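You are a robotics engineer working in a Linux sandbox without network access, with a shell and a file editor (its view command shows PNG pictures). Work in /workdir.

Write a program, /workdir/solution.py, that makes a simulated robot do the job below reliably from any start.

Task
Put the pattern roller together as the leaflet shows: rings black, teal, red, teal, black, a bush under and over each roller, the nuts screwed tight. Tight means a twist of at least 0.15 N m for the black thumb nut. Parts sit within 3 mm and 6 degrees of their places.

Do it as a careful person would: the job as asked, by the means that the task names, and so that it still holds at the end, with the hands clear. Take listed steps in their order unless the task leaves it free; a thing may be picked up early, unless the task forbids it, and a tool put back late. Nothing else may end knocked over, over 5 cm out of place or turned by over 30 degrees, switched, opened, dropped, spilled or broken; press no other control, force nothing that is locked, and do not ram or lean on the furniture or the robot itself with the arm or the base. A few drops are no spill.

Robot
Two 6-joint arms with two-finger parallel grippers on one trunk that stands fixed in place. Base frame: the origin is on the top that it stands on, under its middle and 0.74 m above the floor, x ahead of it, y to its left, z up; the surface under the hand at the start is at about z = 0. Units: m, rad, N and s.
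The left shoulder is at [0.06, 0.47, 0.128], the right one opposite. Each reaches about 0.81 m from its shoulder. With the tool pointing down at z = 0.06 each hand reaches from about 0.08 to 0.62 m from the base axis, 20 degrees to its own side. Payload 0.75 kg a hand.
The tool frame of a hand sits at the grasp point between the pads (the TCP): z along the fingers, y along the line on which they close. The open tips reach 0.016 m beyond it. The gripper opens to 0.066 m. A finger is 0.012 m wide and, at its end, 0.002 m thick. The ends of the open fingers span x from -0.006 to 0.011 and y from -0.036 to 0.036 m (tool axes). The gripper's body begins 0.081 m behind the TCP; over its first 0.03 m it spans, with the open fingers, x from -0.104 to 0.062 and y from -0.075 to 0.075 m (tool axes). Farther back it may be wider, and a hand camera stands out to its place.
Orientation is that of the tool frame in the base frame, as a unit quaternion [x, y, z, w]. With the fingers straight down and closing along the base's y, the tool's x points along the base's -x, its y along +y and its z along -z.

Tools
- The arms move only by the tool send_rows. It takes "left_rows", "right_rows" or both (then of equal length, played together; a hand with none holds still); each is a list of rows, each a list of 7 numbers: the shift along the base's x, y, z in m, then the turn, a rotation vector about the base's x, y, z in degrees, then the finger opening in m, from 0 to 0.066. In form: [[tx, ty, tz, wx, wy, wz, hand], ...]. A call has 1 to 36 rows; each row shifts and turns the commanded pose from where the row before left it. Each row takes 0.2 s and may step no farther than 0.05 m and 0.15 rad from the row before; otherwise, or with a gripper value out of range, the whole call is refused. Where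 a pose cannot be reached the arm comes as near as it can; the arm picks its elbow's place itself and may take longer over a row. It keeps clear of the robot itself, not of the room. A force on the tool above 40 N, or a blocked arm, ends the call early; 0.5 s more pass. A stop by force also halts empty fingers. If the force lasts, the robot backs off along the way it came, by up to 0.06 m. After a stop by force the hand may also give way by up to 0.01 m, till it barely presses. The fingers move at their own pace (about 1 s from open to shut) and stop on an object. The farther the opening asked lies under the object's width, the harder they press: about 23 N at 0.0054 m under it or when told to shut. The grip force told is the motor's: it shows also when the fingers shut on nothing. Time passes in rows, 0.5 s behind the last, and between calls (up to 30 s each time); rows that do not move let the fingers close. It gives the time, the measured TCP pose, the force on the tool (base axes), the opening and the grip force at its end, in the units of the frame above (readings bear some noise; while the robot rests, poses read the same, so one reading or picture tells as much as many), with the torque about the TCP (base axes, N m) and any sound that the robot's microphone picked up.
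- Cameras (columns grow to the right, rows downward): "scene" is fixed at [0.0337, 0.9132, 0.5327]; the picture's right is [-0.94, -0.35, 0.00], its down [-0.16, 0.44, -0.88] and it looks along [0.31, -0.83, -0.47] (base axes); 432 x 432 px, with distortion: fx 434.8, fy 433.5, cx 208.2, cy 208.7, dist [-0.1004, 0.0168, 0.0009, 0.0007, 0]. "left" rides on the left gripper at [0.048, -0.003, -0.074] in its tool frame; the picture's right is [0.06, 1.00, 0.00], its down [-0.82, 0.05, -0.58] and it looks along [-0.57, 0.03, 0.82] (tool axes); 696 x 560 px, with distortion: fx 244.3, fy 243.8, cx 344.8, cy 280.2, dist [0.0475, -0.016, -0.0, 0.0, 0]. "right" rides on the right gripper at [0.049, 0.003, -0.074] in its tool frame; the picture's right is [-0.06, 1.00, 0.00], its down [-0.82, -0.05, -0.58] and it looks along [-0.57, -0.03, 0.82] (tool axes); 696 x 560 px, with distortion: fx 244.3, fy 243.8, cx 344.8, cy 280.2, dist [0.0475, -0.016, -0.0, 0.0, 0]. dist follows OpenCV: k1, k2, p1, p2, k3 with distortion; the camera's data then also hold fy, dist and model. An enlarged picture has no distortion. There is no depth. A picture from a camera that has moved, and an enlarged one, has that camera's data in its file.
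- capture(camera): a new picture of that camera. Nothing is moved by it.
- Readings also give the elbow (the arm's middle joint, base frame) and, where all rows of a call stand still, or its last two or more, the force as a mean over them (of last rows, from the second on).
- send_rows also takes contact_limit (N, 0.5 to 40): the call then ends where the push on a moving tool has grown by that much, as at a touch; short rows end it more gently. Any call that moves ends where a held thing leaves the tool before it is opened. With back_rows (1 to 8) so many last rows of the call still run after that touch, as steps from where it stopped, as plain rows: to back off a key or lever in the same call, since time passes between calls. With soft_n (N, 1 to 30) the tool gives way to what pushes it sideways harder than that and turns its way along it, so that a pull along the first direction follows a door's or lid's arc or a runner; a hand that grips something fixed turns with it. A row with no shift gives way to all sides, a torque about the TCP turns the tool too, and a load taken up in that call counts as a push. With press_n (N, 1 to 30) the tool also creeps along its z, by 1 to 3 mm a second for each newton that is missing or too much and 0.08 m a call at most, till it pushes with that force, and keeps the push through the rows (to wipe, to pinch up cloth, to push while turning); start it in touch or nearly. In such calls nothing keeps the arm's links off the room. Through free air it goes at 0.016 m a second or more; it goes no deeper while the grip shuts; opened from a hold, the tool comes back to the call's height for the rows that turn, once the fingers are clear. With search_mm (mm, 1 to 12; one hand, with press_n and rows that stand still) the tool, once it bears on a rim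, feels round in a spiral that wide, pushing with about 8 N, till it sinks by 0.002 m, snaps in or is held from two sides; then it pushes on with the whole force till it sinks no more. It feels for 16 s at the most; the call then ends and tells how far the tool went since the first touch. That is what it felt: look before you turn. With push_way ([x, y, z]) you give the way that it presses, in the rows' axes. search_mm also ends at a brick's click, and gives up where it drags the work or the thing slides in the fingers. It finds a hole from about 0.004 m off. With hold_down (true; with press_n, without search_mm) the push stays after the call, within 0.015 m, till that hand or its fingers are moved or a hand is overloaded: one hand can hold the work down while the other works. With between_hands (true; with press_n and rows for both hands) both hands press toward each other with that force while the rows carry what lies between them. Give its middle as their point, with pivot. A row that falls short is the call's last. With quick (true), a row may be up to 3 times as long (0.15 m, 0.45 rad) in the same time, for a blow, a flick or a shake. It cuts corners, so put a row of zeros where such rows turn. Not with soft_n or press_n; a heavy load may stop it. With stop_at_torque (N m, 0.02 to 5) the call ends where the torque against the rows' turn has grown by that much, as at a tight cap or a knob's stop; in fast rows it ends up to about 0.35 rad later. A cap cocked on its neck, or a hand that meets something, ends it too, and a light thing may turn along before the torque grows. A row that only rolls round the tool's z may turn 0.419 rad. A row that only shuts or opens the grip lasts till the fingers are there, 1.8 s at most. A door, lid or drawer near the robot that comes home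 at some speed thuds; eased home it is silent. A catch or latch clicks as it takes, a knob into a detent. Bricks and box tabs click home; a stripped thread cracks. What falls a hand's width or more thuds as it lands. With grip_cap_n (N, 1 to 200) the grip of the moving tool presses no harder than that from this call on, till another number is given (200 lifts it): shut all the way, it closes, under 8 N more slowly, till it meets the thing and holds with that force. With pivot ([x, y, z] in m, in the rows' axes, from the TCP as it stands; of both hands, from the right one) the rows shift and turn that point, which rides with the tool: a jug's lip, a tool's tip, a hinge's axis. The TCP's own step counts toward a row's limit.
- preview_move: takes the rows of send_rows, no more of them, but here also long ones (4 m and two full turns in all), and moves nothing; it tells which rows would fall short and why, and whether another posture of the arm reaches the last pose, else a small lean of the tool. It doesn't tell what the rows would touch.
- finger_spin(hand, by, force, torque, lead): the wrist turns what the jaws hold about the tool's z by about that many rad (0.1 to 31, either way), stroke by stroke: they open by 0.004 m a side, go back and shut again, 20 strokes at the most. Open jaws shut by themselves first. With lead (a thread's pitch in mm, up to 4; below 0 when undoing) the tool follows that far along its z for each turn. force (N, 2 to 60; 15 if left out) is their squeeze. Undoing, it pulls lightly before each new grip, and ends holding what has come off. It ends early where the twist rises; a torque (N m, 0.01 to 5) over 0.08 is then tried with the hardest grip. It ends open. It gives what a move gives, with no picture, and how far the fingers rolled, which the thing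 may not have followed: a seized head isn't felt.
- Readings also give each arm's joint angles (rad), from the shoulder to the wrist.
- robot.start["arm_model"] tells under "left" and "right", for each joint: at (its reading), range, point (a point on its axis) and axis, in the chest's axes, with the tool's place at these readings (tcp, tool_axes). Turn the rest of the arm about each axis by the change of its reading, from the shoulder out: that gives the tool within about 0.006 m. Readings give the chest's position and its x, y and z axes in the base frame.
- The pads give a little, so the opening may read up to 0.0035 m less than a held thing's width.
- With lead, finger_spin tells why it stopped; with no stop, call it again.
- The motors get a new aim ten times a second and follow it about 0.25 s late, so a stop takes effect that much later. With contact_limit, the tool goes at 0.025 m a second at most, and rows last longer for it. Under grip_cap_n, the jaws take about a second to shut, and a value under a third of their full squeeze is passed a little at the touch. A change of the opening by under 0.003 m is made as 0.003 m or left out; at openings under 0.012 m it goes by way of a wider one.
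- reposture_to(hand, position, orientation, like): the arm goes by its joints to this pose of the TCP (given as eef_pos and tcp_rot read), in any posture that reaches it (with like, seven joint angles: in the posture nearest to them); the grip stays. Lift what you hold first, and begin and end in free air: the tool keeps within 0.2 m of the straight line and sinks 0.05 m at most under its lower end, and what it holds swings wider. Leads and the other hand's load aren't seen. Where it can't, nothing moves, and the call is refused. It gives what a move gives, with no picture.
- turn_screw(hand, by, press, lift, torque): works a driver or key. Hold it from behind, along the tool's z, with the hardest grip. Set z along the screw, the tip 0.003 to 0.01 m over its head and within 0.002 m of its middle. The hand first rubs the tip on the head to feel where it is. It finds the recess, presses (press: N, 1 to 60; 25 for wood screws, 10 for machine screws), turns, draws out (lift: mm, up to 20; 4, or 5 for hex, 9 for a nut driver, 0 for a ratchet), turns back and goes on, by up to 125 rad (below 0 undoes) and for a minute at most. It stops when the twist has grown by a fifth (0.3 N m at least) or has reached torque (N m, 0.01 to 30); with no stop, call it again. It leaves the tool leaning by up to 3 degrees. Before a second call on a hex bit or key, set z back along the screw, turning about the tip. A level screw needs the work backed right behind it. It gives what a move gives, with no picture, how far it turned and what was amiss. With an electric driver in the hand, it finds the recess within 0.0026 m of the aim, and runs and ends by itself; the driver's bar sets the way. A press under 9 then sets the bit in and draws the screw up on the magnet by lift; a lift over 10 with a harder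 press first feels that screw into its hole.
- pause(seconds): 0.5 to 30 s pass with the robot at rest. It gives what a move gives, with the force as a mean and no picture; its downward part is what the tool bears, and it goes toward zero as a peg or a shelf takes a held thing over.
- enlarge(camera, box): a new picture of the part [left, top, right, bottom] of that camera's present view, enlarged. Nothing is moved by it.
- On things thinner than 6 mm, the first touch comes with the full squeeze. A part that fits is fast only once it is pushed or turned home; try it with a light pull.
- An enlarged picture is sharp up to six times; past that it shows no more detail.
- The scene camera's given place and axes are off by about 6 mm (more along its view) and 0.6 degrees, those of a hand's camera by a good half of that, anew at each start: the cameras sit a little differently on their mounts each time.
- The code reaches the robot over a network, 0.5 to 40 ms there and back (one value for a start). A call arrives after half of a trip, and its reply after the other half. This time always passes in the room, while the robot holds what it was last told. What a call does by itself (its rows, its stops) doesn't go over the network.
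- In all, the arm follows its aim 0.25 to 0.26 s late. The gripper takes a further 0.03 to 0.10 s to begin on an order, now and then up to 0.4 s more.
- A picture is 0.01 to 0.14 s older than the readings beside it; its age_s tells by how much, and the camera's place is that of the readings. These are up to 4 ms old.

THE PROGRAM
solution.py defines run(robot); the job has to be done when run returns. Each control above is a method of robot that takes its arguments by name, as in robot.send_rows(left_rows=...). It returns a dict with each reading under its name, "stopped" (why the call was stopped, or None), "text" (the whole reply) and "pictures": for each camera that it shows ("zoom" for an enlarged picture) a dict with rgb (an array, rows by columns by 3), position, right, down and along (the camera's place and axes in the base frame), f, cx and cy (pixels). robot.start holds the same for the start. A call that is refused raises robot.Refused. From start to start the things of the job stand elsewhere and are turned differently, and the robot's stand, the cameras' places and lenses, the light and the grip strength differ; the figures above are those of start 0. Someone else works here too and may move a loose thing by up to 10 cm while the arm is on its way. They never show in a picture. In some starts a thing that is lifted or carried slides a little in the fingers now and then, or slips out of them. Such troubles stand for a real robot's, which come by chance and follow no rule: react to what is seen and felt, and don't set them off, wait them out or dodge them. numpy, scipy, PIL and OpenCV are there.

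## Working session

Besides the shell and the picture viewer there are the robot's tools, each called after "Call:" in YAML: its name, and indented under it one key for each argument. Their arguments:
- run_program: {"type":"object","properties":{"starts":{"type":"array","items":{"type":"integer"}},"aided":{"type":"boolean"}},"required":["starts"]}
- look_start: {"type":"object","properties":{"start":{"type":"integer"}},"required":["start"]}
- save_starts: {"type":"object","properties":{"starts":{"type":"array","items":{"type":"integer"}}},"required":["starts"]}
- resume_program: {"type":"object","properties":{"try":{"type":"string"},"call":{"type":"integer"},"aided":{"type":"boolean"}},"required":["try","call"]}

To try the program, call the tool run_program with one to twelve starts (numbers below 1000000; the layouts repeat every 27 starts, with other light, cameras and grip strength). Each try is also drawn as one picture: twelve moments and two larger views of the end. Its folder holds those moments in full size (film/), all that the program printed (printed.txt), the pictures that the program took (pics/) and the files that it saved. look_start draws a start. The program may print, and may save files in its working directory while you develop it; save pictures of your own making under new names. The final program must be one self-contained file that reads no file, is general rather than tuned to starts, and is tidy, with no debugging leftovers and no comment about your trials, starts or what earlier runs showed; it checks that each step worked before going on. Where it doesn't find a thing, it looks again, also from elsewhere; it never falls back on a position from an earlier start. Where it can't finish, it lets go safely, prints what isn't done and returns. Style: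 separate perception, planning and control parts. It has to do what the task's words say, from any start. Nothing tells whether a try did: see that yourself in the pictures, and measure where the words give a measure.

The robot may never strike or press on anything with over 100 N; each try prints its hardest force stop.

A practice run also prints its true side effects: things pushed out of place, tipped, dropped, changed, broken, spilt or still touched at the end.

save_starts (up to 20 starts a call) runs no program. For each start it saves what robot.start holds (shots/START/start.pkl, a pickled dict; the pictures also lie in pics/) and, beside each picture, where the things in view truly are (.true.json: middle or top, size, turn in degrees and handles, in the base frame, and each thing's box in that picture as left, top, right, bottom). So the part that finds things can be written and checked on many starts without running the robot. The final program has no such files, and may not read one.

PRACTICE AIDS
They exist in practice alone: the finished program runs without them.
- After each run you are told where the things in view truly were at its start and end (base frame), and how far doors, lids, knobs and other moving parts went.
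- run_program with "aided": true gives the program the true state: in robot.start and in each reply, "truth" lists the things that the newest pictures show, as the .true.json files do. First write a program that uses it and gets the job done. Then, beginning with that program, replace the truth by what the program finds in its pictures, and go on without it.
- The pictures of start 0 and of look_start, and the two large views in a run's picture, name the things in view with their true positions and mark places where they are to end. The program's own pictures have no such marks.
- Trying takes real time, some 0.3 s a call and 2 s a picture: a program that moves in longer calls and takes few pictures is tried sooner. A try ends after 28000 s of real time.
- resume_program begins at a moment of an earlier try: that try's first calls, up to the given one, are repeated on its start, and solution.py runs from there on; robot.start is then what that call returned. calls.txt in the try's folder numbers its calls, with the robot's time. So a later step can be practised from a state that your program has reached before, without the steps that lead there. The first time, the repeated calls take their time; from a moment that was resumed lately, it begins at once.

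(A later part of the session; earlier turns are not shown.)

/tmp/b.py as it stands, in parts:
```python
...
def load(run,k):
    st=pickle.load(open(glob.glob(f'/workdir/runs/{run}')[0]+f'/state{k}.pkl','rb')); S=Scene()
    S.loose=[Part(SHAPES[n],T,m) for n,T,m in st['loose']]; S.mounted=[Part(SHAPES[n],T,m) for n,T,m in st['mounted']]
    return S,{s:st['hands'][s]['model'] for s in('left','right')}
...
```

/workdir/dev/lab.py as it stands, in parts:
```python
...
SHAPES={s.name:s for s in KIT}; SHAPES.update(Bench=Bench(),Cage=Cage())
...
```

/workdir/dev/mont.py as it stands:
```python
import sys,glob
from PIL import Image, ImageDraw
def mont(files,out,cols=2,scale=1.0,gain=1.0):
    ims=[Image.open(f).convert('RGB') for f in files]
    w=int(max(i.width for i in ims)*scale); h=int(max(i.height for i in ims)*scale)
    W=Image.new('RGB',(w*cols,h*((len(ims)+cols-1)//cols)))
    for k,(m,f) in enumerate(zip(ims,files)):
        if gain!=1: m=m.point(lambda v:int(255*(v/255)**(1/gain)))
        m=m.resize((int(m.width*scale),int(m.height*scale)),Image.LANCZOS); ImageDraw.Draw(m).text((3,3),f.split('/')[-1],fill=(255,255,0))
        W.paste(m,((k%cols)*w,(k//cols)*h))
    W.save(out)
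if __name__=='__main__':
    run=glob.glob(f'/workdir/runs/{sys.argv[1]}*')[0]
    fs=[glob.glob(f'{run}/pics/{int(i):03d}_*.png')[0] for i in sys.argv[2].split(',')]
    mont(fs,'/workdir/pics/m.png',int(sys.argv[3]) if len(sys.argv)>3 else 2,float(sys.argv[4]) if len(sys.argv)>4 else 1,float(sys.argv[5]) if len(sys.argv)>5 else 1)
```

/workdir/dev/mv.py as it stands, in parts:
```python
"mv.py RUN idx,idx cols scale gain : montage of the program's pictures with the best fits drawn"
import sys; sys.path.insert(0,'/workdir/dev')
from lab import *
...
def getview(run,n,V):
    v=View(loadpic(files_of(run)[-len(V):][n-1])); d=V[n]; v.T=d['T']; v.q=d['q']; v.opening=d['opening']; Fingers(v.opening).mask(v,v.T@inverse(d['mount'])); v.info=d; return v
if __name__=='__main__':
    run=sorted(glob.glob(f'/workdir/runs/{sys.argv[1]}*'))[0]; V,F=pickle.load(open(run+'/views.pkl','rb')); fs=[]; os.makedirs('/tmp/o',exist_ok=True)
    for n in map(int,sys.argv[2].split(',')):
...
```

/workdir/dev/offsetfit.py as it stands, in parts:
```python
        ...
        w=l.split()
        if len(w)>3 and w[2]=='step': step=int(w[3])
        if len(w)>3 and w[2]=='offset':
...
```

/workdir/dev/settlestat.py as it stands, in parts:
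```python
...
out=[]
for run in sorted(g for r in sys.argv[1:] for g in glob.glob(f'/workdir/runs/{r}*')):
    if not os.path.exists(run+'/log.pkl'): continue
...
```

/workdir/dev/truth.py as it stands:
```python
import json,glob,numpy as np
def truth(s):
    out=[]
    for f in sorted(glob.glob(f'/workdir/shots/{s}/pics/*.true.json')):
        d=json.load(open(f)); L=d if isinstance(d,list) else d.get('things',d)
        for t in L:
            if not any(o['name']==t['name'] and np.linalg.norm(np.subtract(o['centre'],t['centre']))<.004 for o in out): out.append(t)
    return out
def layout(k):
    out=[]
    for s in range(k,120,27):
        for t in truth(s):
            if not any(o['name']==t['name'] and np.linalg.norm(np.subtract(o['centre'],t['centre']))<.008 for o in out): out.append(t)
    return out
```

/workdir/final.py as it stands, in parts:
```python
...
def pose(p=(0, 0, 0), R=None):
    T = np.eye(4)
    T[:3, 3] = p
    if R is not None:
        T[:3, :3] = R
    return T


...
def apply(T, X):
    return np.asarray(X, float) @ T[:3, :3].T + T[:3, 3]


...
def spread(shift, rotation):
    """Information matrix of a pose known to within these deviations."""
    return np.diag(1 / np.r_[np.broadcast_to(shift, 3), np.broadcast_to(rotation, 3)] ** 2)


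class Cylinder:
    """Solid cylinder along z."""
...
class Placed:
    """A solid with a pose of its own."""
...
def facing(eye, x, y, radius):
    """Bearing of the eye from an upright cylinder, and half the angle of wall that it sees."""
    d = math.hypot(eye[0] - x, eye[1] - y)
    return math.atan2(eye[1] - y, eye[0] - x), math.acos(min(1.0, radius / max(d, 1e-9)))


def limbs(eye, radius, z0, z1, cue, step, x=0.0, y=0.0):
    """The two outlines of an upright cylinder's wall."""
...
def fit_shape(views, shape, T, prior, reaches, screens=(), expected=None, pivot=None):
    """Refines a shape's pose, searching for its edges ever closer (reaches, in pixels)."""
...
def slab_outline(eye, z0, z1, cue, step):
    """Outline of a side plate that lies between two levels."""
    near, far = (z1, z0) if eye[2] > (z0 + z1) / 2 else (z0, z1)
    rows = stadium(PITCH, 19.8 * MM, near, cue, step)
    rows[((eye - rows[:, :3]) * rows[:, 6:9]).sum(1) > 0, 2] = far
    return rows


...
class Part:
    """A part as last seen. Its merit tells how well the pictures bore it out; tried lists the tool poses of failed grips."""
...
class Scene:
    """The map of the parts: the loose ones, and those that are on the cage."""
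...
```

```bash
cd /workdir && sed -i "s/if len(w)>3 and w\[2\]=='step'/if len(w)>4 and w[4]=='call'/" dev/offsetfit.py && python dev/offsetfit.py 033_start16 033_start17 | cut -c1-170; python dev/mv.py 033_start139 163,166,196,210 2 0.8; grep -n -A42 "== thumb nut end" runs/033_start139/out.txt | cut -c1-130 | grep -v examine
```

```text
161 121 12 px 0.26  | 0.73 [ 1.  -0.7  8.2] [-2.7  0.8  0.9] | 0.73 [ 1.  -0.7  8.2] [-2.7  0.8  0.9] | 0.73 [ 1.  -0.7  8.2] [-2.7  0.8  0.9]
161 139 13 px 0.26  | 0.78 [ 1.  -0.   7.7] [-0.9 -1.1  0.7] | 0.78 [ 1.  -0.   7.7] [-0.9 -1.1  0.7] | 0.78 [ 1.  -0.   7.7] [-0.9 -1.1  0.7]
161 151 14 px 0.26  | 0.94 [ 0.8 -0.1  8.5] [0.4 0.1 0.5] | 0.94 [ 0.8 -0.1  8.5] [0.4 0.2 0.5] | 0.94 [ 0.8 -0.1  8.5] [0.4 0.2 0.5]
162 122 12 px 0.26  | 0.04 [-5.   0.8  7.8] [ 0.1 -0.4  0.4] | 0.72 [0.6 0.1 7.8] [-5.5  0.2  0.4] | 0.72 [0.6 0.1 7.8] [-5.5  0.2  0.4]
162 125 12 px 0.26  | 0.03 [-3.6 -1.   8.3] [0.6 0.3 0.4] | 0.74 [ 1.1 -0.3  8.1] [-4.1 -0.4  0.7] | 0.74 [ 1.1 -0.3  8.1] [-4.1 -0.4  0.7]
162 144 12 px 0.26  | 0.71 [ 0.9 -0.2  7.8] [-3.1 -0.   0.5] | 0.79 [ 2.6  0.8 10.3] [-4.8 -1.  -2. ] | 0.79 [ 2.6  0.8 10.3] [-4.8 -1.  -2. ]
162 162 13 px 0.26  | 0.35 [-0.7  2.2  5.5] [-2.4 -2.6  2.8] | 0.76 [0.9 0.2 7.9] [-3.9 -0.6  0.4] | 0.76 [0.9 0.2 7.9] [-3.9 -0.6  0.4]
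162 182 14 px 0.26  | 0.94 [0.5 1.4 8.3] [-1.5 -1.6  0.8] | 0.94 [0.5 1.5 8.3] [-1.5 -1.7  0.8] | 0.94 [0.5 1.5 8.3] [-1.5 -1.7  0.8]
163 127 12 px 0.26  | 0.10 [-2.  -0.6  4.1] [-1.4  1.9  4. ] | 0.66 [0.9 0.1 7.8] [-4.4  1.2  0.3] | 0.66 [ 3.3  1.6 10.9] [-6.7 -0.3 -2.8]
163 145 13 px 0.26  | 0.72 [0.8 0.7 7.3] [-1.5 -0.9  0.2] | 0.72 [0.8 0.7 7.3] [-1.5 -0.9  0.2] | 0.72 [0.8 0.7 7.3] [-1.5 -0.9  0.2]
163 158 14 px 0.26  | 0.93 [ 0.9 -1.5  8.1] [-0.8  0.6  0.9] | 0.93 [ 0.9 -1.8  8.1] [-0.8  1.   0.9] | 0.93 [ 0.9 -1.8  8.1] [-0.8  1.   0.9]
164 121 12 px 0.26  | 0.29 [-0.8 -1.6  4.5] [-2.1  1.9  3.3] | 0.56 [ 1.9 -0.6  8.8] [-4.7  0.9 -1. ] | 0.55 [ 1.9 -0.6  8.8] [-4.8  0.9 -1. ]
164 149 13 px 0.26  | 0.69 [0.3 0.8 7.5] [ 0.1 -0.9  0.3] | 0.69 [0.3 0.8 7.5] [ 0.1 -0.9  0.4] | 0.69 [0.3 0.8 7.5] [ 0.1 -0.9  0.4]
164 159 14 px 0.26  | 0.93 [-0.5  0.6  8.4] [ 1.7 -0.7  0.6] | 0.93 [-0.5  0.8  8.4] [ 1.7 -0.9  0.6] | 0.93 [-0.5  0.8  8.4] [ 1.7 -0.9  0.6]
165 148 12 px 0.26  | 0.73 [ 0.5 -0.3  7.7] [-2.7  0.3 -0. ] | 0.73 [ 0.5 -0.3  7.7] [-2.7  0.3 -0. ] | 0.73 [ 0.5 -0.3  7.7] [-2.7  0.3 -0. ]
165 168 13 px 0.26  | 0.75 [0.9 0.4 7.7] [-0.2 -0.3 -0.1] | 0.75 [0.9 0.4 7.7] [-0.2 -0.3 -0.1] | 0.75 [0.9 0.4 7.7] [-0.2 -0.3 -0.1]
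165 188 14 px 0.26  | 0.93 [-0.3 -1.4  8.7] [-1.4 -0.   1.6] | 0.93 [-0.3 -1.4  8.7] [-1.4 -0.   1.6] | 0.93 [-0.3 -1.4  8.7] [-1.4 -0.   1.6]
166 119 12 px 0.26  | 0.75 [ 0.9 -1.7  8. ] [-1.2  1.7  1.2] | 0.78 [ 2.2 -0.9 10.4] [-2.5  0.8 -1.2] | 0.78 [ 2.2 -0.9 10.4] [-2.5  0.8 -1.2]
166 139 13 px 0.26  | 0.70 [ 1.5 -1.6  8.4] [0.3 1.4 0.9] | 0.89 [ 2.5 -3.9 10.3] [-0.9  3.7 -1.2] | 0.89 [ 2.5 -4.  10.3] [-0.9  3.7 -1.2]
166 165 14 px 0.26  | 0.92 [ 0.  -0.1  8.1] [1.2 0.2 0.7] | 0.92 [-0.  -0.3  8.1] [1.2 0.4 0.7] | 0.92 [-0.  -0.3  8.1] [1.2 0.4 0.7]
167 126 12 px 0.26  | 0.73 [ 0.7 -1.4  7.6] [-2.1  1.1  0.9] | 0.75 [ 0.7 -1.4  7.6] [-2.1  1.1  0.9] | 0.75 [ 0.7 -1.4  7.6] [-2.1  1.1  0.9]
167 146 13 px 0.26  | 0.72 [1.  1.1 7.8] [-0.9 -1.5  0.2] | 0.83 [ 2.4 -2.7 10.2] [-2.2  2.3 -2. ] | 0.83 [ 2.4 -2.6 10.2] [-2.2  2.3 -2. ]
167 158 14 px 0.26  | 0.95 [ 0.2 -0.6  8.6] [ 0.  -0.   1.5] | 0.95 [ 0.2 -0.6  8.6] [ 0.  -0.   1.5] | 0.95 [ 0.2 -0.6  8.6] [ 0.  -0.   1.5]
168 121 12 px 0.26  | 0.75 [ 1.7 -1.4  7.7] [-3.   2.1  0.7] | 0.75 [ 1.7 -1.4  7.7] [-3.   2.1  0.7] | 0.75 [ 1.7 -1.4  7.7] [-3.   2.1  0.7]
168 141 13 px 0.26  | 0.75 [0.8 0.9 7.5] [-0.4 -0.8  0.2] | 0.76 [0.8 0.  7.5] [-0.4  0.1  0.2] | 0.76 [0.8 0.  7.5] [-0.4  0.1  0.2]
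168 173 14 px 0.26  | 0.94 [-0.1  0.6  8.6] [-0.7 -0.9  0.5] | 0.94 [-0.1  0.7  8.7] [-0.7 -1.1  0.5] | 0.94 [-0.1  0.7  8.7] [-0.7 -1.1  0.5]
170 135 12 px 0.26  | 0.80 [2.1 0.1 8.1] [-2.4 -0.4 -0. ] | 0.80 [2.1 0.1 8.1] [-2.4 -0.4 -0. ] | 0.80 [2.1 0.1 8.1] [-2.4 -0.4 -0. ]
170 153 13 px 0.26  | 0.79 [ 0.5 -0.   7.6] [-3.2 -0.1  0. ] | 0.79 [ 0.5 -0.   7.6] [-3.2 -0.1  0. ] | 0.80 [ 0.5 -0.   7.6] [-3.2 -0.1  0. ]
170 163 14 px 0.26  | 0.96 [0.1 0.9 8. ] [-0.6 -1.1  0.3] | 0.96 [0.1 1.2 8. ] [-0.6 -1.4  0.3] | 0.96 [0.1 1.2 8. ] [-0.6 -1.4  0.3]
278: 896 p146 == thumb nut end rod
279- 896 p146 step 13 call 554 cpu 110
282- 910 p150 restage right (0, 0.0) True [-120.  -40.   24.] 0.060 [-0.2  0.  -1. ]
283- 914 p151 before 0.57 109 [ 0.2 -0.2  0.5] [0.1 0.1 1.9]
284- 918 p151 at part [ 0.2 -0.9  0.5]
285- 919 p151 grip 23.10 26.20
286- 921 p152 held 0.56 64 [-1.6 -0.   1.5] [-0.1  0.1 -0. ]
287- 929 p154 held 0.82 78 [-0.5  0.   0.8] [ 0.6  0.3 -0.1]
288- 936 p154 left [ 0.3  0.4 -0.1]
291- 953 p158 plan left 0.030 [ 0.  0. -1.] 0.037 0.022
292- 957 p159 before 0.74 110 [ 0.3 -0.2  0.8] [-0.2 -0.1  1.6]
293- 962 p159 at part [-0.   0.9  0.9]
294- 962 p159 grip 22.50 25.90
295- 964 p160 held 0.70 73 [0.1 0.1 1.1] [-0.3 -1.2 -0.2]
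296- 967 p162 held 0.61 100 [-0.1  0.1 -0.1] [-0.1  0.2 -0.2]
297- 967 p162 cage 0.73 23 [0.5 0.4 0.6] [ 0. -0. -0.]
298- 972 p162 settled 0.42 [-0.3 -0.2 -0.1]
299- 974 p162 on stud [-0.6 -1.3  6.9] -2.63
300- 979 p162 started [ 0.7 -1.8  6.2]
301- 979 p163 held 0.56 118 [ 1.1 -0.2 -2.2] [1.6 0.7 0.2]
302- 979 p163 offset 0.67 103 [ 2.5 -2.5  8.6] [-0.   2.1 -0.6]
303-thumb nut, end rod: the thumb nut has missed its stud
304- 987 p165 held 0.60 96 [-0.5  0.2 -0.4] [-2.2 -1.2 -0.4]
305- 987 p165 cage 0.80 29 [0.4 1.1 0.4] [ 0.1 -0.  -0. ]
306- 991 p165 settled 0.15 [ 0.1 -0.2 -0.4]
307- 992 p165 on stud [ 0.6 -0.6  8.4] -2.63
308- 997 p165 started [ 0.1 -2.9  2.6]
309- 997 p166 held 0.52 110 [ 0.1 -0.1 -2.8] [ 2.2 -0.   0.4]
310- 997 p166 offset 0.65 106 [ 1.9 -2.4  7.9] [-1.3  2.1 -0.5]
311-thumb nut, end rod: the thumb nut has missed its stud
312-1008 p168 held 0.56 71 [-0.5 -0.2 -0.5] [-1.9 -0.  -0.2]
313-1015 p168 left [-1.2  0.6 -1.7]
316-1031 p172 restage right (90, 0.0) False [ 160.  -380.    25.7] 0.87 [-1.   0.   0.2]
317-1041 p173 before 0.85 124 [-0.6 -1.1  1. ] [-0.4 -0.7  0.5]
318-1046 p173 at part [-0.2 -0.5 -0.1]
319-1047 p173 grip 22.50 26.50
320-1048 p174 held 0.84 90 [ 0.   0.1 -0.2] [-0.1  0.3 -0.5]
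```

View /workdir/pics/m.png

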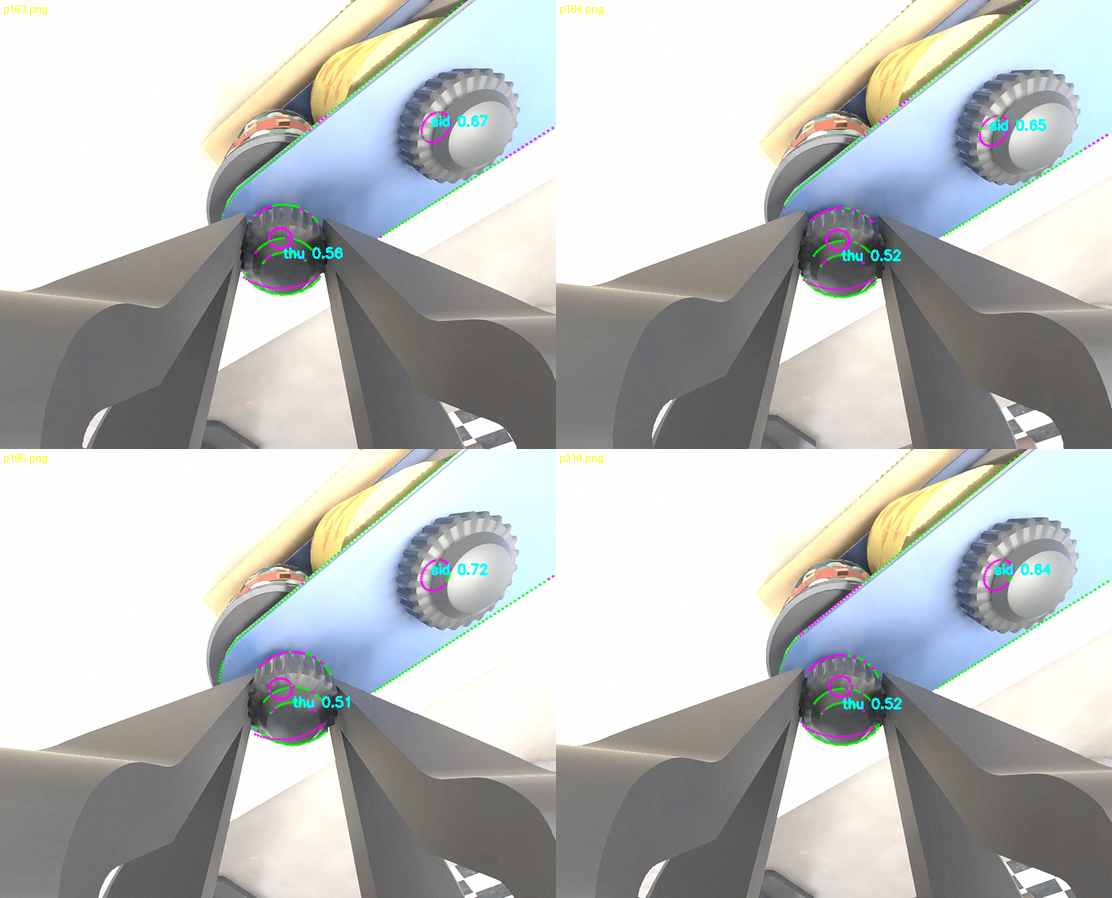

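```bash
cd /workdir && ls -d runs/032*; grep -H " offset " runs/032*/out.txt | cut -c1-120; cat > dev/offsetfit.py <<'EOF'
import sys; sys.path.insert(0,'/workdir/dev')
from mv import *
def stud_edges(eye,y,low,step):
    bearing, half = facing(eye, 0, y, 3 * MM)
    return [limbs(eye, 2.9 * MM, low + 1 * MM, TIP - 1 * MM, ANY, step / 2, 0, y),
            arc(np.array([0, y, TIP]), 2 * MM, ANY, step / 2),
            arc(np.array([0, y, TIP - 1 * MM]), 2.9 * MM, ANY, step / 2, bearing + half, 2 * math.pi - 2 * half)]
class Top:
    spacing, contrast, pale = 5, 0.1, False
    def __init__(s,nuts,bare):
        s.nuts,s.bare=nuts,bare; s.solids=[Placed(x,pose(p)) for p in nuts for x in (Cylinder(11*MM,-10*MM,1*MM),)]
    def edges(s,eye,step):
        rows=[slab_outline(eye,SHOULDER,SHOULDER+PLATE.height,BLUE,step)]
        for y in s.bare: rows+=stud_edges(eye,y,SHOULDER+PLATE.height,step)
        for p in s.nuts: rows.append(NUT.edges(eye-p,step)+np.r_[p,np.zeros(9)])
        return np.vstack(rows)
if __name__=='__main__':
  for run in sorted(g for r in sys.argv[1:] for g in glob.glob(f'/workdir/runs/{r}*')):
    if run.endswith('169'): continue
    V,F=pickle.load(open(run+'/views.pkl','rb')); step=None
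    for l in open(run+'/out.txt'):
        w=l.split()
        if len(w)>4 and w[4]=='call': step=int(w[3])
        if len(w)>3 and w[2]=='offset':
            n=int(w[1][1:]); v=getview(run,n,V); st=pickle.load(open(f'{run}/state{step}.pkl','rb')); S=Scene()
            S.mounted=[Part(SHAPES[a],T,m) for a,T,m in st['mounted']]
            nut=[x for k,x in F[n].items() if k[0]=='thumb nut'][0][2]; nutT=v.T@nut; stud=STEPS[step][1]
            hole=np.array([0,stud,SHOULDER+PLATE.height]); out=''; nuts=[p.place for p in S.mounted if p.shape is NUT]
            top=Top(nuts,[y for y in (END_ROD,MIDDLE_ROD,POST) if y!=stud and all(abs(p[1]-y)>.01 for p in nuts)])
            scr=[Placed(s,nutT) for s in NUT.hull]; foot=apply(nutT,-NUT.height/2*EZ)
            for start,reaches in (((0,0,0),[40,24,13,7,4,3]),(foot-hole-7.7*MM*EZ,[13,7,4,3]),(foot-hole-7.7*MM*EZ,[5,4,3])):
                fit=fit_shape([v],top,pose(start),spread(3*MM,.01),reaches,scr,pivot=hole+start)
                off=foot-apply(fit.T,hole); out+=' | %.2f %s'%(fit.score,off/MM)
            print(run[-3:],n,step,fit.count,out)
EOF
python dev/offsetfit.py 032 033 | cut -c1-170
```

```text
runs/032_start136
139 145 12 95  | 0.57 [ 1.6 -0.3  9.4] | 0.58 [ 1.6 -0.3  9.4] | 0.56 [ 0.5 -1.1  7.5]
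139 163 13 74  | 0.54 [ 1.5 -1.2  7.8] | 0.55 [ 1.5 -1.1  7.8] | 0.58 [ 1.2 -0.5  7.5]
139 166 13 71  | 0.54 [ 1.3 -0.8  6.8] | 0.54 [ 1.3 -0.7  6.9] | 0.48 [ 1.2 -0.8  6.8]
139 193 13 76  | 0.57 [ 1.6 -0.   8. ] | 0.57 [ 1.6 -0.   8. ] | 0.50 [ 1.1 -0.6  7.2]
139 196 13 76  | 0.54 [ 0.9 -3.1  9.4] | 0.51 [ 0.9 -3.   9.6] | 0.45 [0.8 0.3 9.4]
139 207 13 74  | 0.53 [ 1.4 -0.6  7.2] | 0.53 [ 1.4 -0.6  7.3] | 0.54 [ 1.  -0.6  7.3]
139 210 13 76  | 0.57 [ 1.3 -0.3  7.4] | 0.57 [ 1.3 -0.3  7.4] | 0.55 [ 1.1 -0.2  7.4]
139 230 14 67  | 0.73 [0.2 1.9 8.6] | 0.73 [ 0.1 -0.8  8.6] | 0.77 [ 0.2 -0.8  8.6]
158 132 12 98  | 0.74 [ 1.5 -0.9  8. ] | 0.74 [ 1.5 -0.9  8. ] | 0.63 [ 1.5 -0.7  8. ]
158 150 13 84  | 0.58 [ 0.7 -0.4  7.3] | 0.58 [ 0.7 -0.3  7.3] | 0.42 [ 0.5 -0.8  6.4]
161 121 12 102  | 0.75 [ 2.8 -0.2 10.9] | 0.68 [ 0.9 -1.   7.7] | 0.65 [ 0.9 -0.8  7.9]
161 139 13 86  | 0.63 [ 0.9 -1.   7.6] | 0.62 [ 1.  -0.1  7.6] | 0.64 [ 0.9 -0.2  7.5]
161 151 14 64  | 0.75 [0.8 1.8 8.4] | 0.75 [0.8 1.8 8.4] | 0.73 [0.8 1.2 8.4]
162 122 12 92  | 0.74 [ 0.5 -0.5  7.1] | 0.73 [ 0.5 -0.5  7.1] | 0.72 [ 0.5 -0.5  7.2]
162 125 12 93  | 0.70 [ 0.9 -0.7  7.5] | 0.70 [ 0.9 -0.7  7.5] | 0.66 [ 1.  -0.5  7.8]
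162 144 12 100  | 0.75 [ 0.8 -0.7  7.4] | 0.75 [ 0.8 -0.7  7.4] | 0.75 [ 0.8 -0.7  7.4]
162 162 13 80  | 0.58 [0.8 0.4 7.5] | 0.58 [0.8 0.4 7.6] | 0.58 [0.8 0.4 7.6]
162 182 14 71  | 0.75 [0.5 1.5 8.2] | 0.72 [ 0.4 -1.4  8.1] | 0.76 [0.4 1.4 8.2]
163 127 12 100  | 0.67 [ 0.8 -0.4  7.3] | 0.67 [ 0.8 -0.4  7.3] | 0.67 [ 0.9 -0.3  7.3]
163 145 13 82  | 0.59 [ 0.7 -0.5  6.6] | 0.58 [ 0.7 -0.5  6.7] | 0.41 [ 0.4 -0.6  6. ]
163 158 14 69  | 0.72 [0.9 1.3 8. ] | 0.72 [0.9 1.3 8. ] | 0.72 [0.9 1.3 7.9]
164 121 12 102  | 0.66 [ 1.3 -0.4  7.7] | 0.55 [ 2.2 -0.3  8.1] | 0.69 [ 1.2 -0.4  7.6]
164 149 13 84  | 0.44 [ 1.7 -1.2  7.4] | 0.42 [ 1.5 -1.1  7.7] | 0.52 [ 0.3 -0.6  7.4]
164 159 14 64  | 0.71 [-0.5  2.1  8.2] | 0.73 [-0.5  1.9  8.1] | 0.74 [-0.6 -1.1  8.1]
165 148 12 96  | 0.63 [ 0.4 -0.5  7.2] | 0.63 [ 0.4 -0.5  7.3] | 0.62 [ 0.5 -0.4  7.5]
165 168 13 84  | 0.61 [ 1.  -1.   7.7] | 0.60 [ 0.9 -0.7  7.7] | 0.61 [ 0.9 -0.4  7.6]
165 188 14 64  | 0.70 [-0.3  2.5  8.5] | 0.68 [-0.3  2.1  8.4] | 0.67 [-0.2  0.8  8.4]
166 119 12 96  | 0.72 [ 2.1 -0.9 10.1] | 0.68 [ 0.9 -1.4  7.9] | 0.50 [ 0.9 -0.8  7.9]
166 139 13 82  | 0.61 [ 2.4 -0.2 10.1] | 0.59 [ 1.3 -1.3  8. ] | 0.57 [ 1.2 -0.8  7.9]
166 165 14 69  | 0.72 [0.  2.  7.9] | 0.72 [0.  1.9 7.9] | 0.69 [0.  1.4 7.9]
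167 126 12 93  | 0.62 [ 0.8 -1.4  7.6] | 0.62 [ 0.8 -1.4  7.6] | 0.46 [ 0.7 -0.7  7.6]
167 146 13 78  | 0.54 [ 0.9 -0.3  7.7] | 0.54 [ 0.9 -0.3  7.7] | 0.55 [ 0.9 -0.2  7.6]
167 158 14 65  | 0.73 [0.2 1.8 8.5] | 0.75 [0.2 1.6 8.5] | 0.75 [0.2 1.6 8.5]
168 121 12 94  | 0.68 [ 1.8 -0.8  8. ] | 0.68 [ 1.8 -0.8  8. ] | 0.55 [ 1.8 -0.4  8. ]
168 141 13 82  | 0.60 [ 0.8 -1.2  7.4] | 0.58 [ 0.8 -1.2  7.5] | 0.59 [ 0.8 -0.2  7.2]
168 173 14 68  | 0.72 [-0.1  2.1  8.6] | 0.74 [-0.2 -1.1  8.5] | 0.69 [-0.1 -0.3  8.5]
170 135 12 97  | 0.62 [ 2.1 -0.2  8.1] | 0.62 [ 2.1 -0.1  8.1] | 0.35 [ 0.2 -1.   5. ]
170 153 13 84  | 0.60 [0.5 0.  7.4] | 0.60 [0.5 0.  7.5] | 0.60 [0.5 0.1 7.4]
170 163 14 61  | 0.75 [0.1 1.8 7.9] | 0.75 [0.1 1.8 7.9] | 0.72 [0.  0.9 7.9]
```

```bash
cd /workdir && python dev/mv.py 033_start165 188,168 2 0.8 && sed -i 's/spacing, contrast, pale = 5, 0.1, False/spacing, contrast, pale = 2.5, 0.1, False/' dev/offsetfit.py && python dev/offsetfit.py 033 | cut -c1-170
```

```text
139 145 12 173  | 0.63 [ 1.6 -0.4  9.4] | 0.60 [ 0.5 -1.1  7.5] | 0.60 [ 0.5 -1.1  7.5]
139 163 13 151  | 0.56 [ 1.7 -1.5  8.1] | 0.56 [ 1.7 -1.5  8.1] | 0.56 [ 1.2 -0.5  7.6]
139 166 13 146  | 0.53 [ 1.4 -1.1  7.6] | 0.53 [ 1.4 -1.1  7.7] | 0.43 [ 1.3 -0.7  7.3]
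139 193 13 151  | 0.56 [ 2.  -1.5  8.5] | 0.56 [ 1.9 -1.5  8.5] | 0.44 [ 1.1 -0.8  7.3]
139 196 13 153  | 0.56 [ 1.2 -4.6  9.6] | 0.51 [ 1.  -3.   9.8] | 0.45 [ 0.9 -0.1  9.7]
139 207 13 152  | 0.53 [ 1.5 -1.3  8. ] | 0.52 [ 1.4 -1.2  8.1] | 0.54 [ 0.9 -0.3  7.2]
139 210 13 153  | 0.52 [ 1.5 -1.1  7.9] | 0.52 [ 1.4 -0.9  7.8] | 0.54 [ 1.1 -0.4  7.3]
139 230 14 158  | 0.70 [0.2 1.8 8.7] | 0.70 [0.2 1.8 8.6] | 0.64 [ 0.2 -0.8  8.7]
158 132 12 182  | 0.74 [ 1.5 -0.8  8. ] | 0.74 [ 1.5 -0.8  8. ] | 0.58 [ 1.5 -0.8  7.9]
158 150 13 170  | 0.58 [ 0.8 -0.1  7.5] | 0.59 [ 0.8 -0.1  7.5] | 0.24 [ 0.  -0.5  4.7]
161 121 12 191  | 0.75 [ 2.8 -0.2 10.9] | 0.70 [ 0.9 -1.   7.6] | 0.69 [ 0.9 -0.9  7.8]
161 139 13 175  | 0.60 [ 1.  -1.2  7.8] | 0.63 [ 0.9 -0.2  7.6] | 0.60 [ 0.9 -0.3  7.4]
161 151 14 145  | 0.68 [0.8 1.6 8.5] | 0.68 [0.8 1.6 8.5] | 0.62 [ 0.8 -0.7  8.5]
162 122 12 169  | 0.74 [ 0.5 -0.5  7.1] | 0.74 [ 0.5 -0.5  7.1] | 0.74 [ 0.5 -0.5  7.2]
162 125 12 169  | 0.72 [ 0.9 -0.7  7.4] | 0.72 [ 0.9 -0.7  7.4] | 0.70 [ 1.  -0.5  7.6]
162 144 12 181  | 0.73 [ 0.8 -0.7  7.4] | 0.73 [ 0.8 -0.7  7.4] | 0.73 [ 0.8 -0.7  7.3]
162 162 13 159  | 0.60 [ 0.9 -1.   8. ] | 0.58 [0.9 0.2 7.8] | 0.58 [0.9 0.2 8. ]
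162 182 14 165  | 0.72 [0.5 1.5 8.3] | 0.72 [0.5 1.5 8.3] | 0.72 [0.5 1.5 8.3]
163 127 12 185  | 0.68 [ 0.9 -0.3  7.4] | 0.67 [ 0.9 -0.3  7.4] | 0.68 [ 0.9 -0.3  7.4]
163 145 13 165  | 0.58 [ 0.6 -0.4  6.6] | 0.57 [ 0.6 -0.4  6.7] | 0.41 [ 0.5 -0.7  6.4]
163 158 14 165  | 0.70 [0.9 1.4 8.3] | 0.70 [0.9 1.4 8.3] | 0.70 [0.9 1.2 8.4]
164 121 12 188  | 0.68 [ 3.4  0.8 11. ] | 0.56 [ 2.4 -0.2  8.5] | 0.68 [ 1.2 -0.4  7.6]
164 149 13 169  | 0.45 [ 1.6 -1.2  6.9] | 0.45 [ 1.6 -1.2  6.9] | 0.51 [ 0.3 -0.4  7.5]
164 159 14 146  | 0.64 [-0.5  1.8  8.2] | 0.65 [-0.5 -1.2  8.2] | 0.65 [-0.5 -1.1  8.3]
165 148 12 180  | 0.67 [ 0.4 -0.6  7. ] | 0.67 [ 0.4 -0.6  7. ] | 0.66 [ 0.5 -0.4  7.3]
165 168 13 169  | 0.62 [ 0.9 -0.5  7.6] | 0.62 [ 0.9 -0.5  7.6] | 0.61 [ 0.9 -0.4  7.5]
165 188 14 150  | 0.66 [-0.2  1.7  8.6] | 0.61 [-0.3 -1.   8.6] | 0.59 [-0.3 -0.4  8.6]
166 119 12 177  | 0.74 [ 2.1 -0.9 10.1] | 0.71 [ 0.9 -1.4  7.8] | 0.52 [ 0.9 -0.9  7.9]
166 139 13 166  | 0.60 [ 2.5 -0.1 10.1] | 0.59 [ 1.4 -1.3  8.2] | 0.59 [ 1.2 -0.9  7.8]
166 165 14 161  | 0.68 [0.  1.3 7.9] | 0.68 [0.  1.3 7.9] | 0.68 [0.  1.3 7.9]
167 126 12 168  | 0.67 [ 0.7 -1.4  7.6] | 0.68 [ 0.7 -1.4  7.6] | 0.66 [ 0.7 -1.2  7.6]
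167 146 13 156  | 0.55 [ 1.1 -0.3  8. ] | 0.55 [ 1.1 -0.4  8. ] | 0.58 [ 0.9 -0.2  7.6]
167 158 14 146  | 0.72 [0.2 1.7 8.6] | 0.63 [ 0.2 -0.6  8.6] | 0.63 [ 0.2 -0.4  8.6]
168 121 12 174  | 0.69 [ 1.8 -0.9  8. ] | 0.69 [ 1.8 -0.9  8. ] | 0.57 [ 1.8 -0.5  8. ]
168 141 13 165  | 0.60 [ 0.8 -0.1  7.3] | 0.58 [ 0.8 -0.6  7.5] | 0.60 [ 0.8 -0.1  7.3]
168 173 14 157  | 0.69 [-0.1  1.6  8.6] | 0.65 [-0.1 -1.1  8.6] | 0.64 [-0.1 -1.   8.6]
170 135 12 183  | 0.66 [ 2.  -0.1  7.9] | 0.66 [ 2.  -0.1  7.9] | 0.37 [ 0.1 -1.2  4.8]
170 153 13 171  | 0.62 [ 0.5 -0.1  7.6] | 0.62 [ 0.5 -0.1  7.6] | 0.62 [ 0.6 -0.1  7.6]
170 163 14 145  | 0.70 [0.1 1.4 7.8] | 0.70 [0.1 1.4 7.8] | 0.69 [0.1 1.3 7.9]
```

View /workdir/pics/m.png

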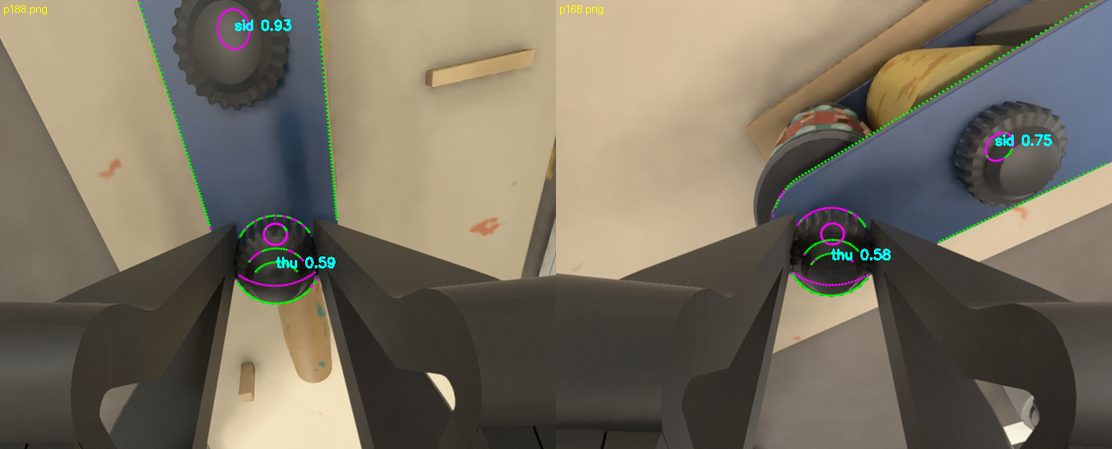

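```bash
cd /workdir && grep -A14 "== thumb nut square" runs/033_start158/out.txt | cut -c1-150; ls runs/033_start158/pics | tail -5; python dev/mv.py 033_start158 $(grep -A4 "== thumb nut square" runs/033_start158/out.txt | grep examine | head -2 | awk '{n=substr($2,2); printf "%d,%d,", n-1, n}' | sed 's/,$//') 2 0.8
python - <<'EOF'
import sys; sys.path.insert(0,'/workdir/dev')
from truth import layout
for k in (23,):
    for t in layout(k):
        if t['centre'][1]<-0.38 or t['centre'][1]>0.45: print(t)
EOF
```

```text
1054 p151 == thumb nut square post
1054 p151 step 14 call 692 cpu 107
1069 p153 examine thumb nut [(0.76, 93), (0.39, 90), (0.38, 84), (0.37, 136), (0.34, 91)] [   7.3 -490.    13.2]
1074 p155 examine thumb nut [(0.55, 92), (0.35, 91), (0.3, 6), (0.29, 85), (0.29, 99)] [   8.3 -489.9   12.8]
1078 p157 examine thumb nut [(0.62, 90), (0.62, 90), (0.61, 90), (0.38, 168), (0.35, 91)] [   6.5 -489.6   13.4]
thumb nut, square post: the thumb nut can't be gripped where it lies
1084 p159 examine thumb nut [(0.54, 91), (0.54, 90), (0.35, 88), (0.32, 132), (0.31, 90)] [   7.7 -489.6   13.1]
1090 p161 examine thumb nut [(0.56, 90), (0.56, 91), (0.56, 88), (0.56, 88), (0.56, 88)] [   7.1 -489.3   10.3]
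thumb nut, square post: the thumb nut can't be gripped where it lies
1094 p163 examine thumb nut [(0.63, 88), (0.62, 87), (0.61, 87), (0.35, 120), (0.33, 96)] [   6.9 -489.3   10.1]
1101 p165 examine thumb nut [(0.58, 90), (0.58, 90), (0.58, 90), (0.57, 91), (0.48, 89)] [   7.8 -489.5   12. ]
thumb nut, square post: the thumb nut can't be gripped where it lies
1105 p167 examine thumb nut [(0.54, 90), (0.53, 90), (0.33, 88), (0.29, 151), (0.28, 88)] [   7.7 -489.4   12.7]
1111 p169 examine thumb nut [(0.58, 91), (0.58, 91), (0.58, 91), (0.58, 87), (0.57, 87)] [   7.  -489.5   10.9]
thumb nut, square post: the thumb nut can't be gripped where it lies
821_zoom.png
823_right.json
823_right.png
824_zoom.json
824_zoom.png
{'name': 'black thumb nut', 'centre': [0.337, -0.449, 0.012], 'size': [0.024, 0.024, 0.02], 'yaw': 80.0, 'tilt': 90, 'foot_top_z': [-0.003, 0.026]}
```

View /workdir/pics/m.png

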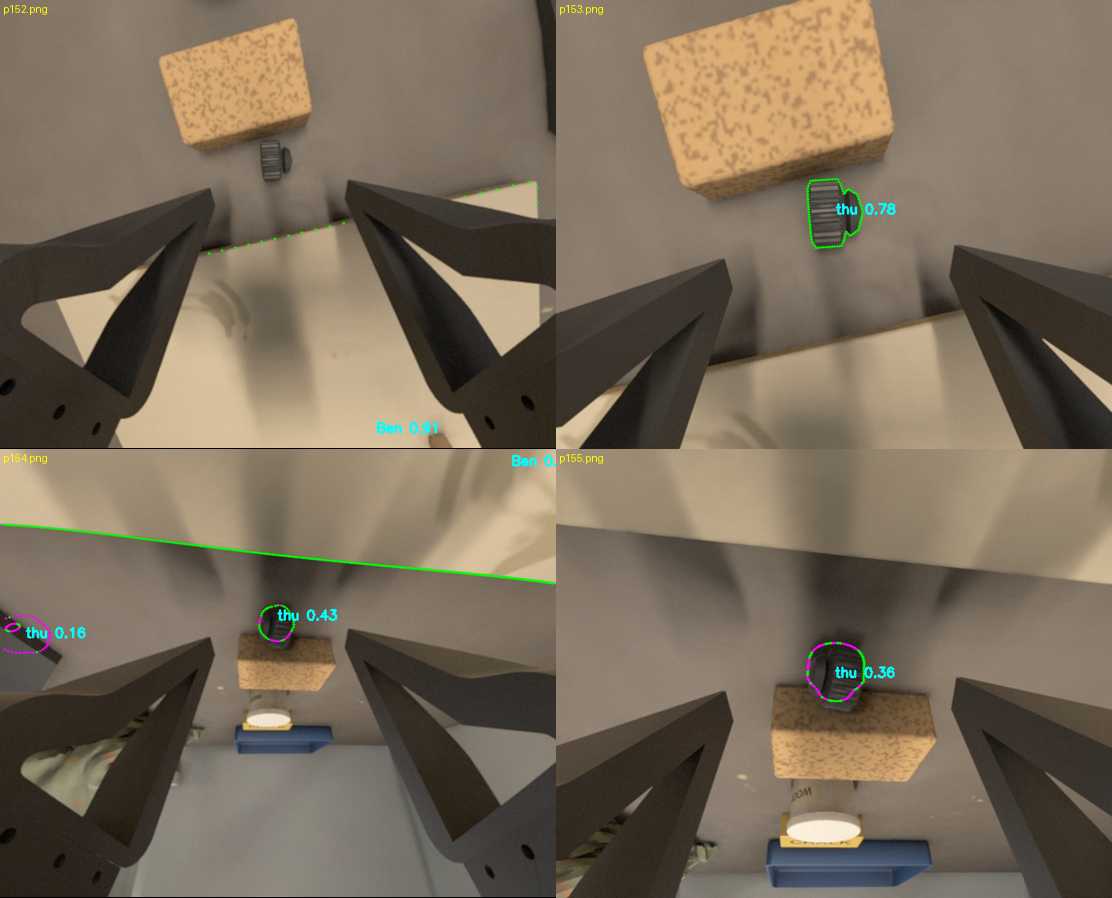

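```bash
cd /workdir && cat dev/truth.py; python - <<'EOF'
import sys; sys.path.insert(0,'/workdir/dev')
from truth import layout
NM=['white bush','red leaf ring','black thumb nut','foam feed roller','black stripe ring','teal dot ring','roller handle','blue side plate']
for k in range(27):
    L=layout(k); print(k,sum(t['name'] in NM for t in L),'; '.join('%s (%.0f,%.0f,%.0f) t%.0f y%.0f'%(t['name'],(t['centre'][0]-.33)*1e3,(t['centre'][1]-.04)*1e3,t['centre'][2]*1e3,t['tilt'],t['yaw']) for t in L if t['name'] in NM and (3<t['tilt']<177 or t['centre'][1]<-.4 or t['centre'][1]>.44)))
EOF
for r in runs/03[0-3]_*; do s=${r##*start}; echo -n "$((s%27)) "; done
```

```text
import json,glob,numpy as np
def truth(s):
    out=[]
    for f in sorted(glob.glob(f'/workdir/shots/{s}/pics/*.true.json')):
        d=json.load(open(f)); L=d if isinstance(d,list) else d.get('things',d)
        for t in L:
            if not any(o['name']==t['name'] and np.linalg.norm(np.subtract(o['centre'],t['centre']))<.004 for o in out): out.append(t)
    return out
def layout(k):
    out=[]
    for s in range(k,120,27):
        for t in truth(s):
            if not any(o['name']==t['name'] and np.linalg.norm(np.subtract(o['centre'],t['centre']))<.008 for o in out): out.append(t)
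    return out
0 15 white bush (171,417,5) t180 y-108; red leaf ring (-168,182,26) t18 y-87
1 15 white bush (192,271,12) t59 y112; teal dot ring (-153,105,20) t26 y35; roller handle (-132,-228,43) t15 y-47
2 15 black stripe ring (-47,408,18) t25 y-113; teal dot ring (-154,288,19) t24 y-152
3 15 red leaf ring (-163,218,27) t21 y-10; black thumb nut (-201,-187,12) t90 y-140
4 15 black thumb nut (227,-418,10) t133 y-10; black thumb nut (64,-466,10) t0 y-91
5 15 black stripe ring (5,404,19) t29 y-122
6 15 teal dot ring (-159,76,18) t21 y-66; black thumb nut (241,-416,12) t90 y-139
7 15 white bush (124,412,11) t90 y-179; teal dot ring (-151,136,20) t28 y-17; black thumb nut (226,-318,10) t144 y89
8 15 roller handle (-149,-133,36) t21 y86; black thumb nut (-30,-443,24) t0 y174
9 15 white bush (64,435,5) t180 y-49; black stripe ring (199,379,16) t21 y12; teal dot ring (-165,195,17) t18 y156; teal dot ring (-150,-3,21) t30 y180; roller handle (-117,-251,27) t77 y37
10 15 teal dot ring (-154,274,19) t24 y12; roller handle (-119,-21,43) t15 y25
11 15 teal dot ring (-161,50,17) t20 y-7; roller handle (-92,-302,43) t15 y16
12 15 teal dot ring (-150,122,21) t30 y153
13 15 red leaf ring (-158,253,28) t25 y-35; teal dot ring (-153,79,20) t26 y-164; black thumb nut (-12,-477,10) t144 y162
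14 15 teal dot ring (-152,205,20) t27 y138; black thumb nut (-158,-300,15) t44 y107
15 15 white bush (-52,408,11) t51 y-164; teal dot ring (-152,80,20) t27 y-65; white bush (192,388,12) t56 y52
16 15 teal dot ring (-161,-1,17) t20 y-179; roller handle (-116,-106,43) t15 y38; black thumb nut (26,-460,10) t0 y29; white bush (196,410,5) t180 y-137
17 15 white bush (112,413,5) t0 y-5; roller handle (-103,-149,43) t15 y34; black thumb nut (-199,-51,12) t90 y-100
18 15 white bush (47,413,5) t0 y-71; teal dot ring (-149,161,21) t31 y146; roller handle (-115,-33,43) t15 y7
19 15 red leaf ring (-164,274,26) t20 y143; roller handle (-153,-214,43) t15 y-81; black thumb nut (97,-473,10) t0 y-82
20 15 white bush (-16,407,12) t57 y171; teal dot ring (-151,240,21) t28 y-49
21 15 teal dot ring (-149,313,21) t31 y-40
22 15 roller handle (-143,-265,43) t15 y7; black thumb nut (-179,-156,10) t145 y0
23 15 black thumb nut (7,-489,12) t90 y80
24 15 white bush (-79,412,11) t90 y-1; red leaf ring (-167,25,26) t18 y-111
25 15 roller handle (-127,-259,63) t4 y3; black thumb nut (-181,-316,10) t145 y41
26 15 white bush (-24,423,5) t180 y-54; black stripe ring (-149,346,19) t29 y-120; red leaf ring (-158,43,28) t25 y127
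2 1 4 5 6 8 10 14 17 18 22 23 25 1 4 23 26 0 1 2 3 4 5 6 7 8 
```

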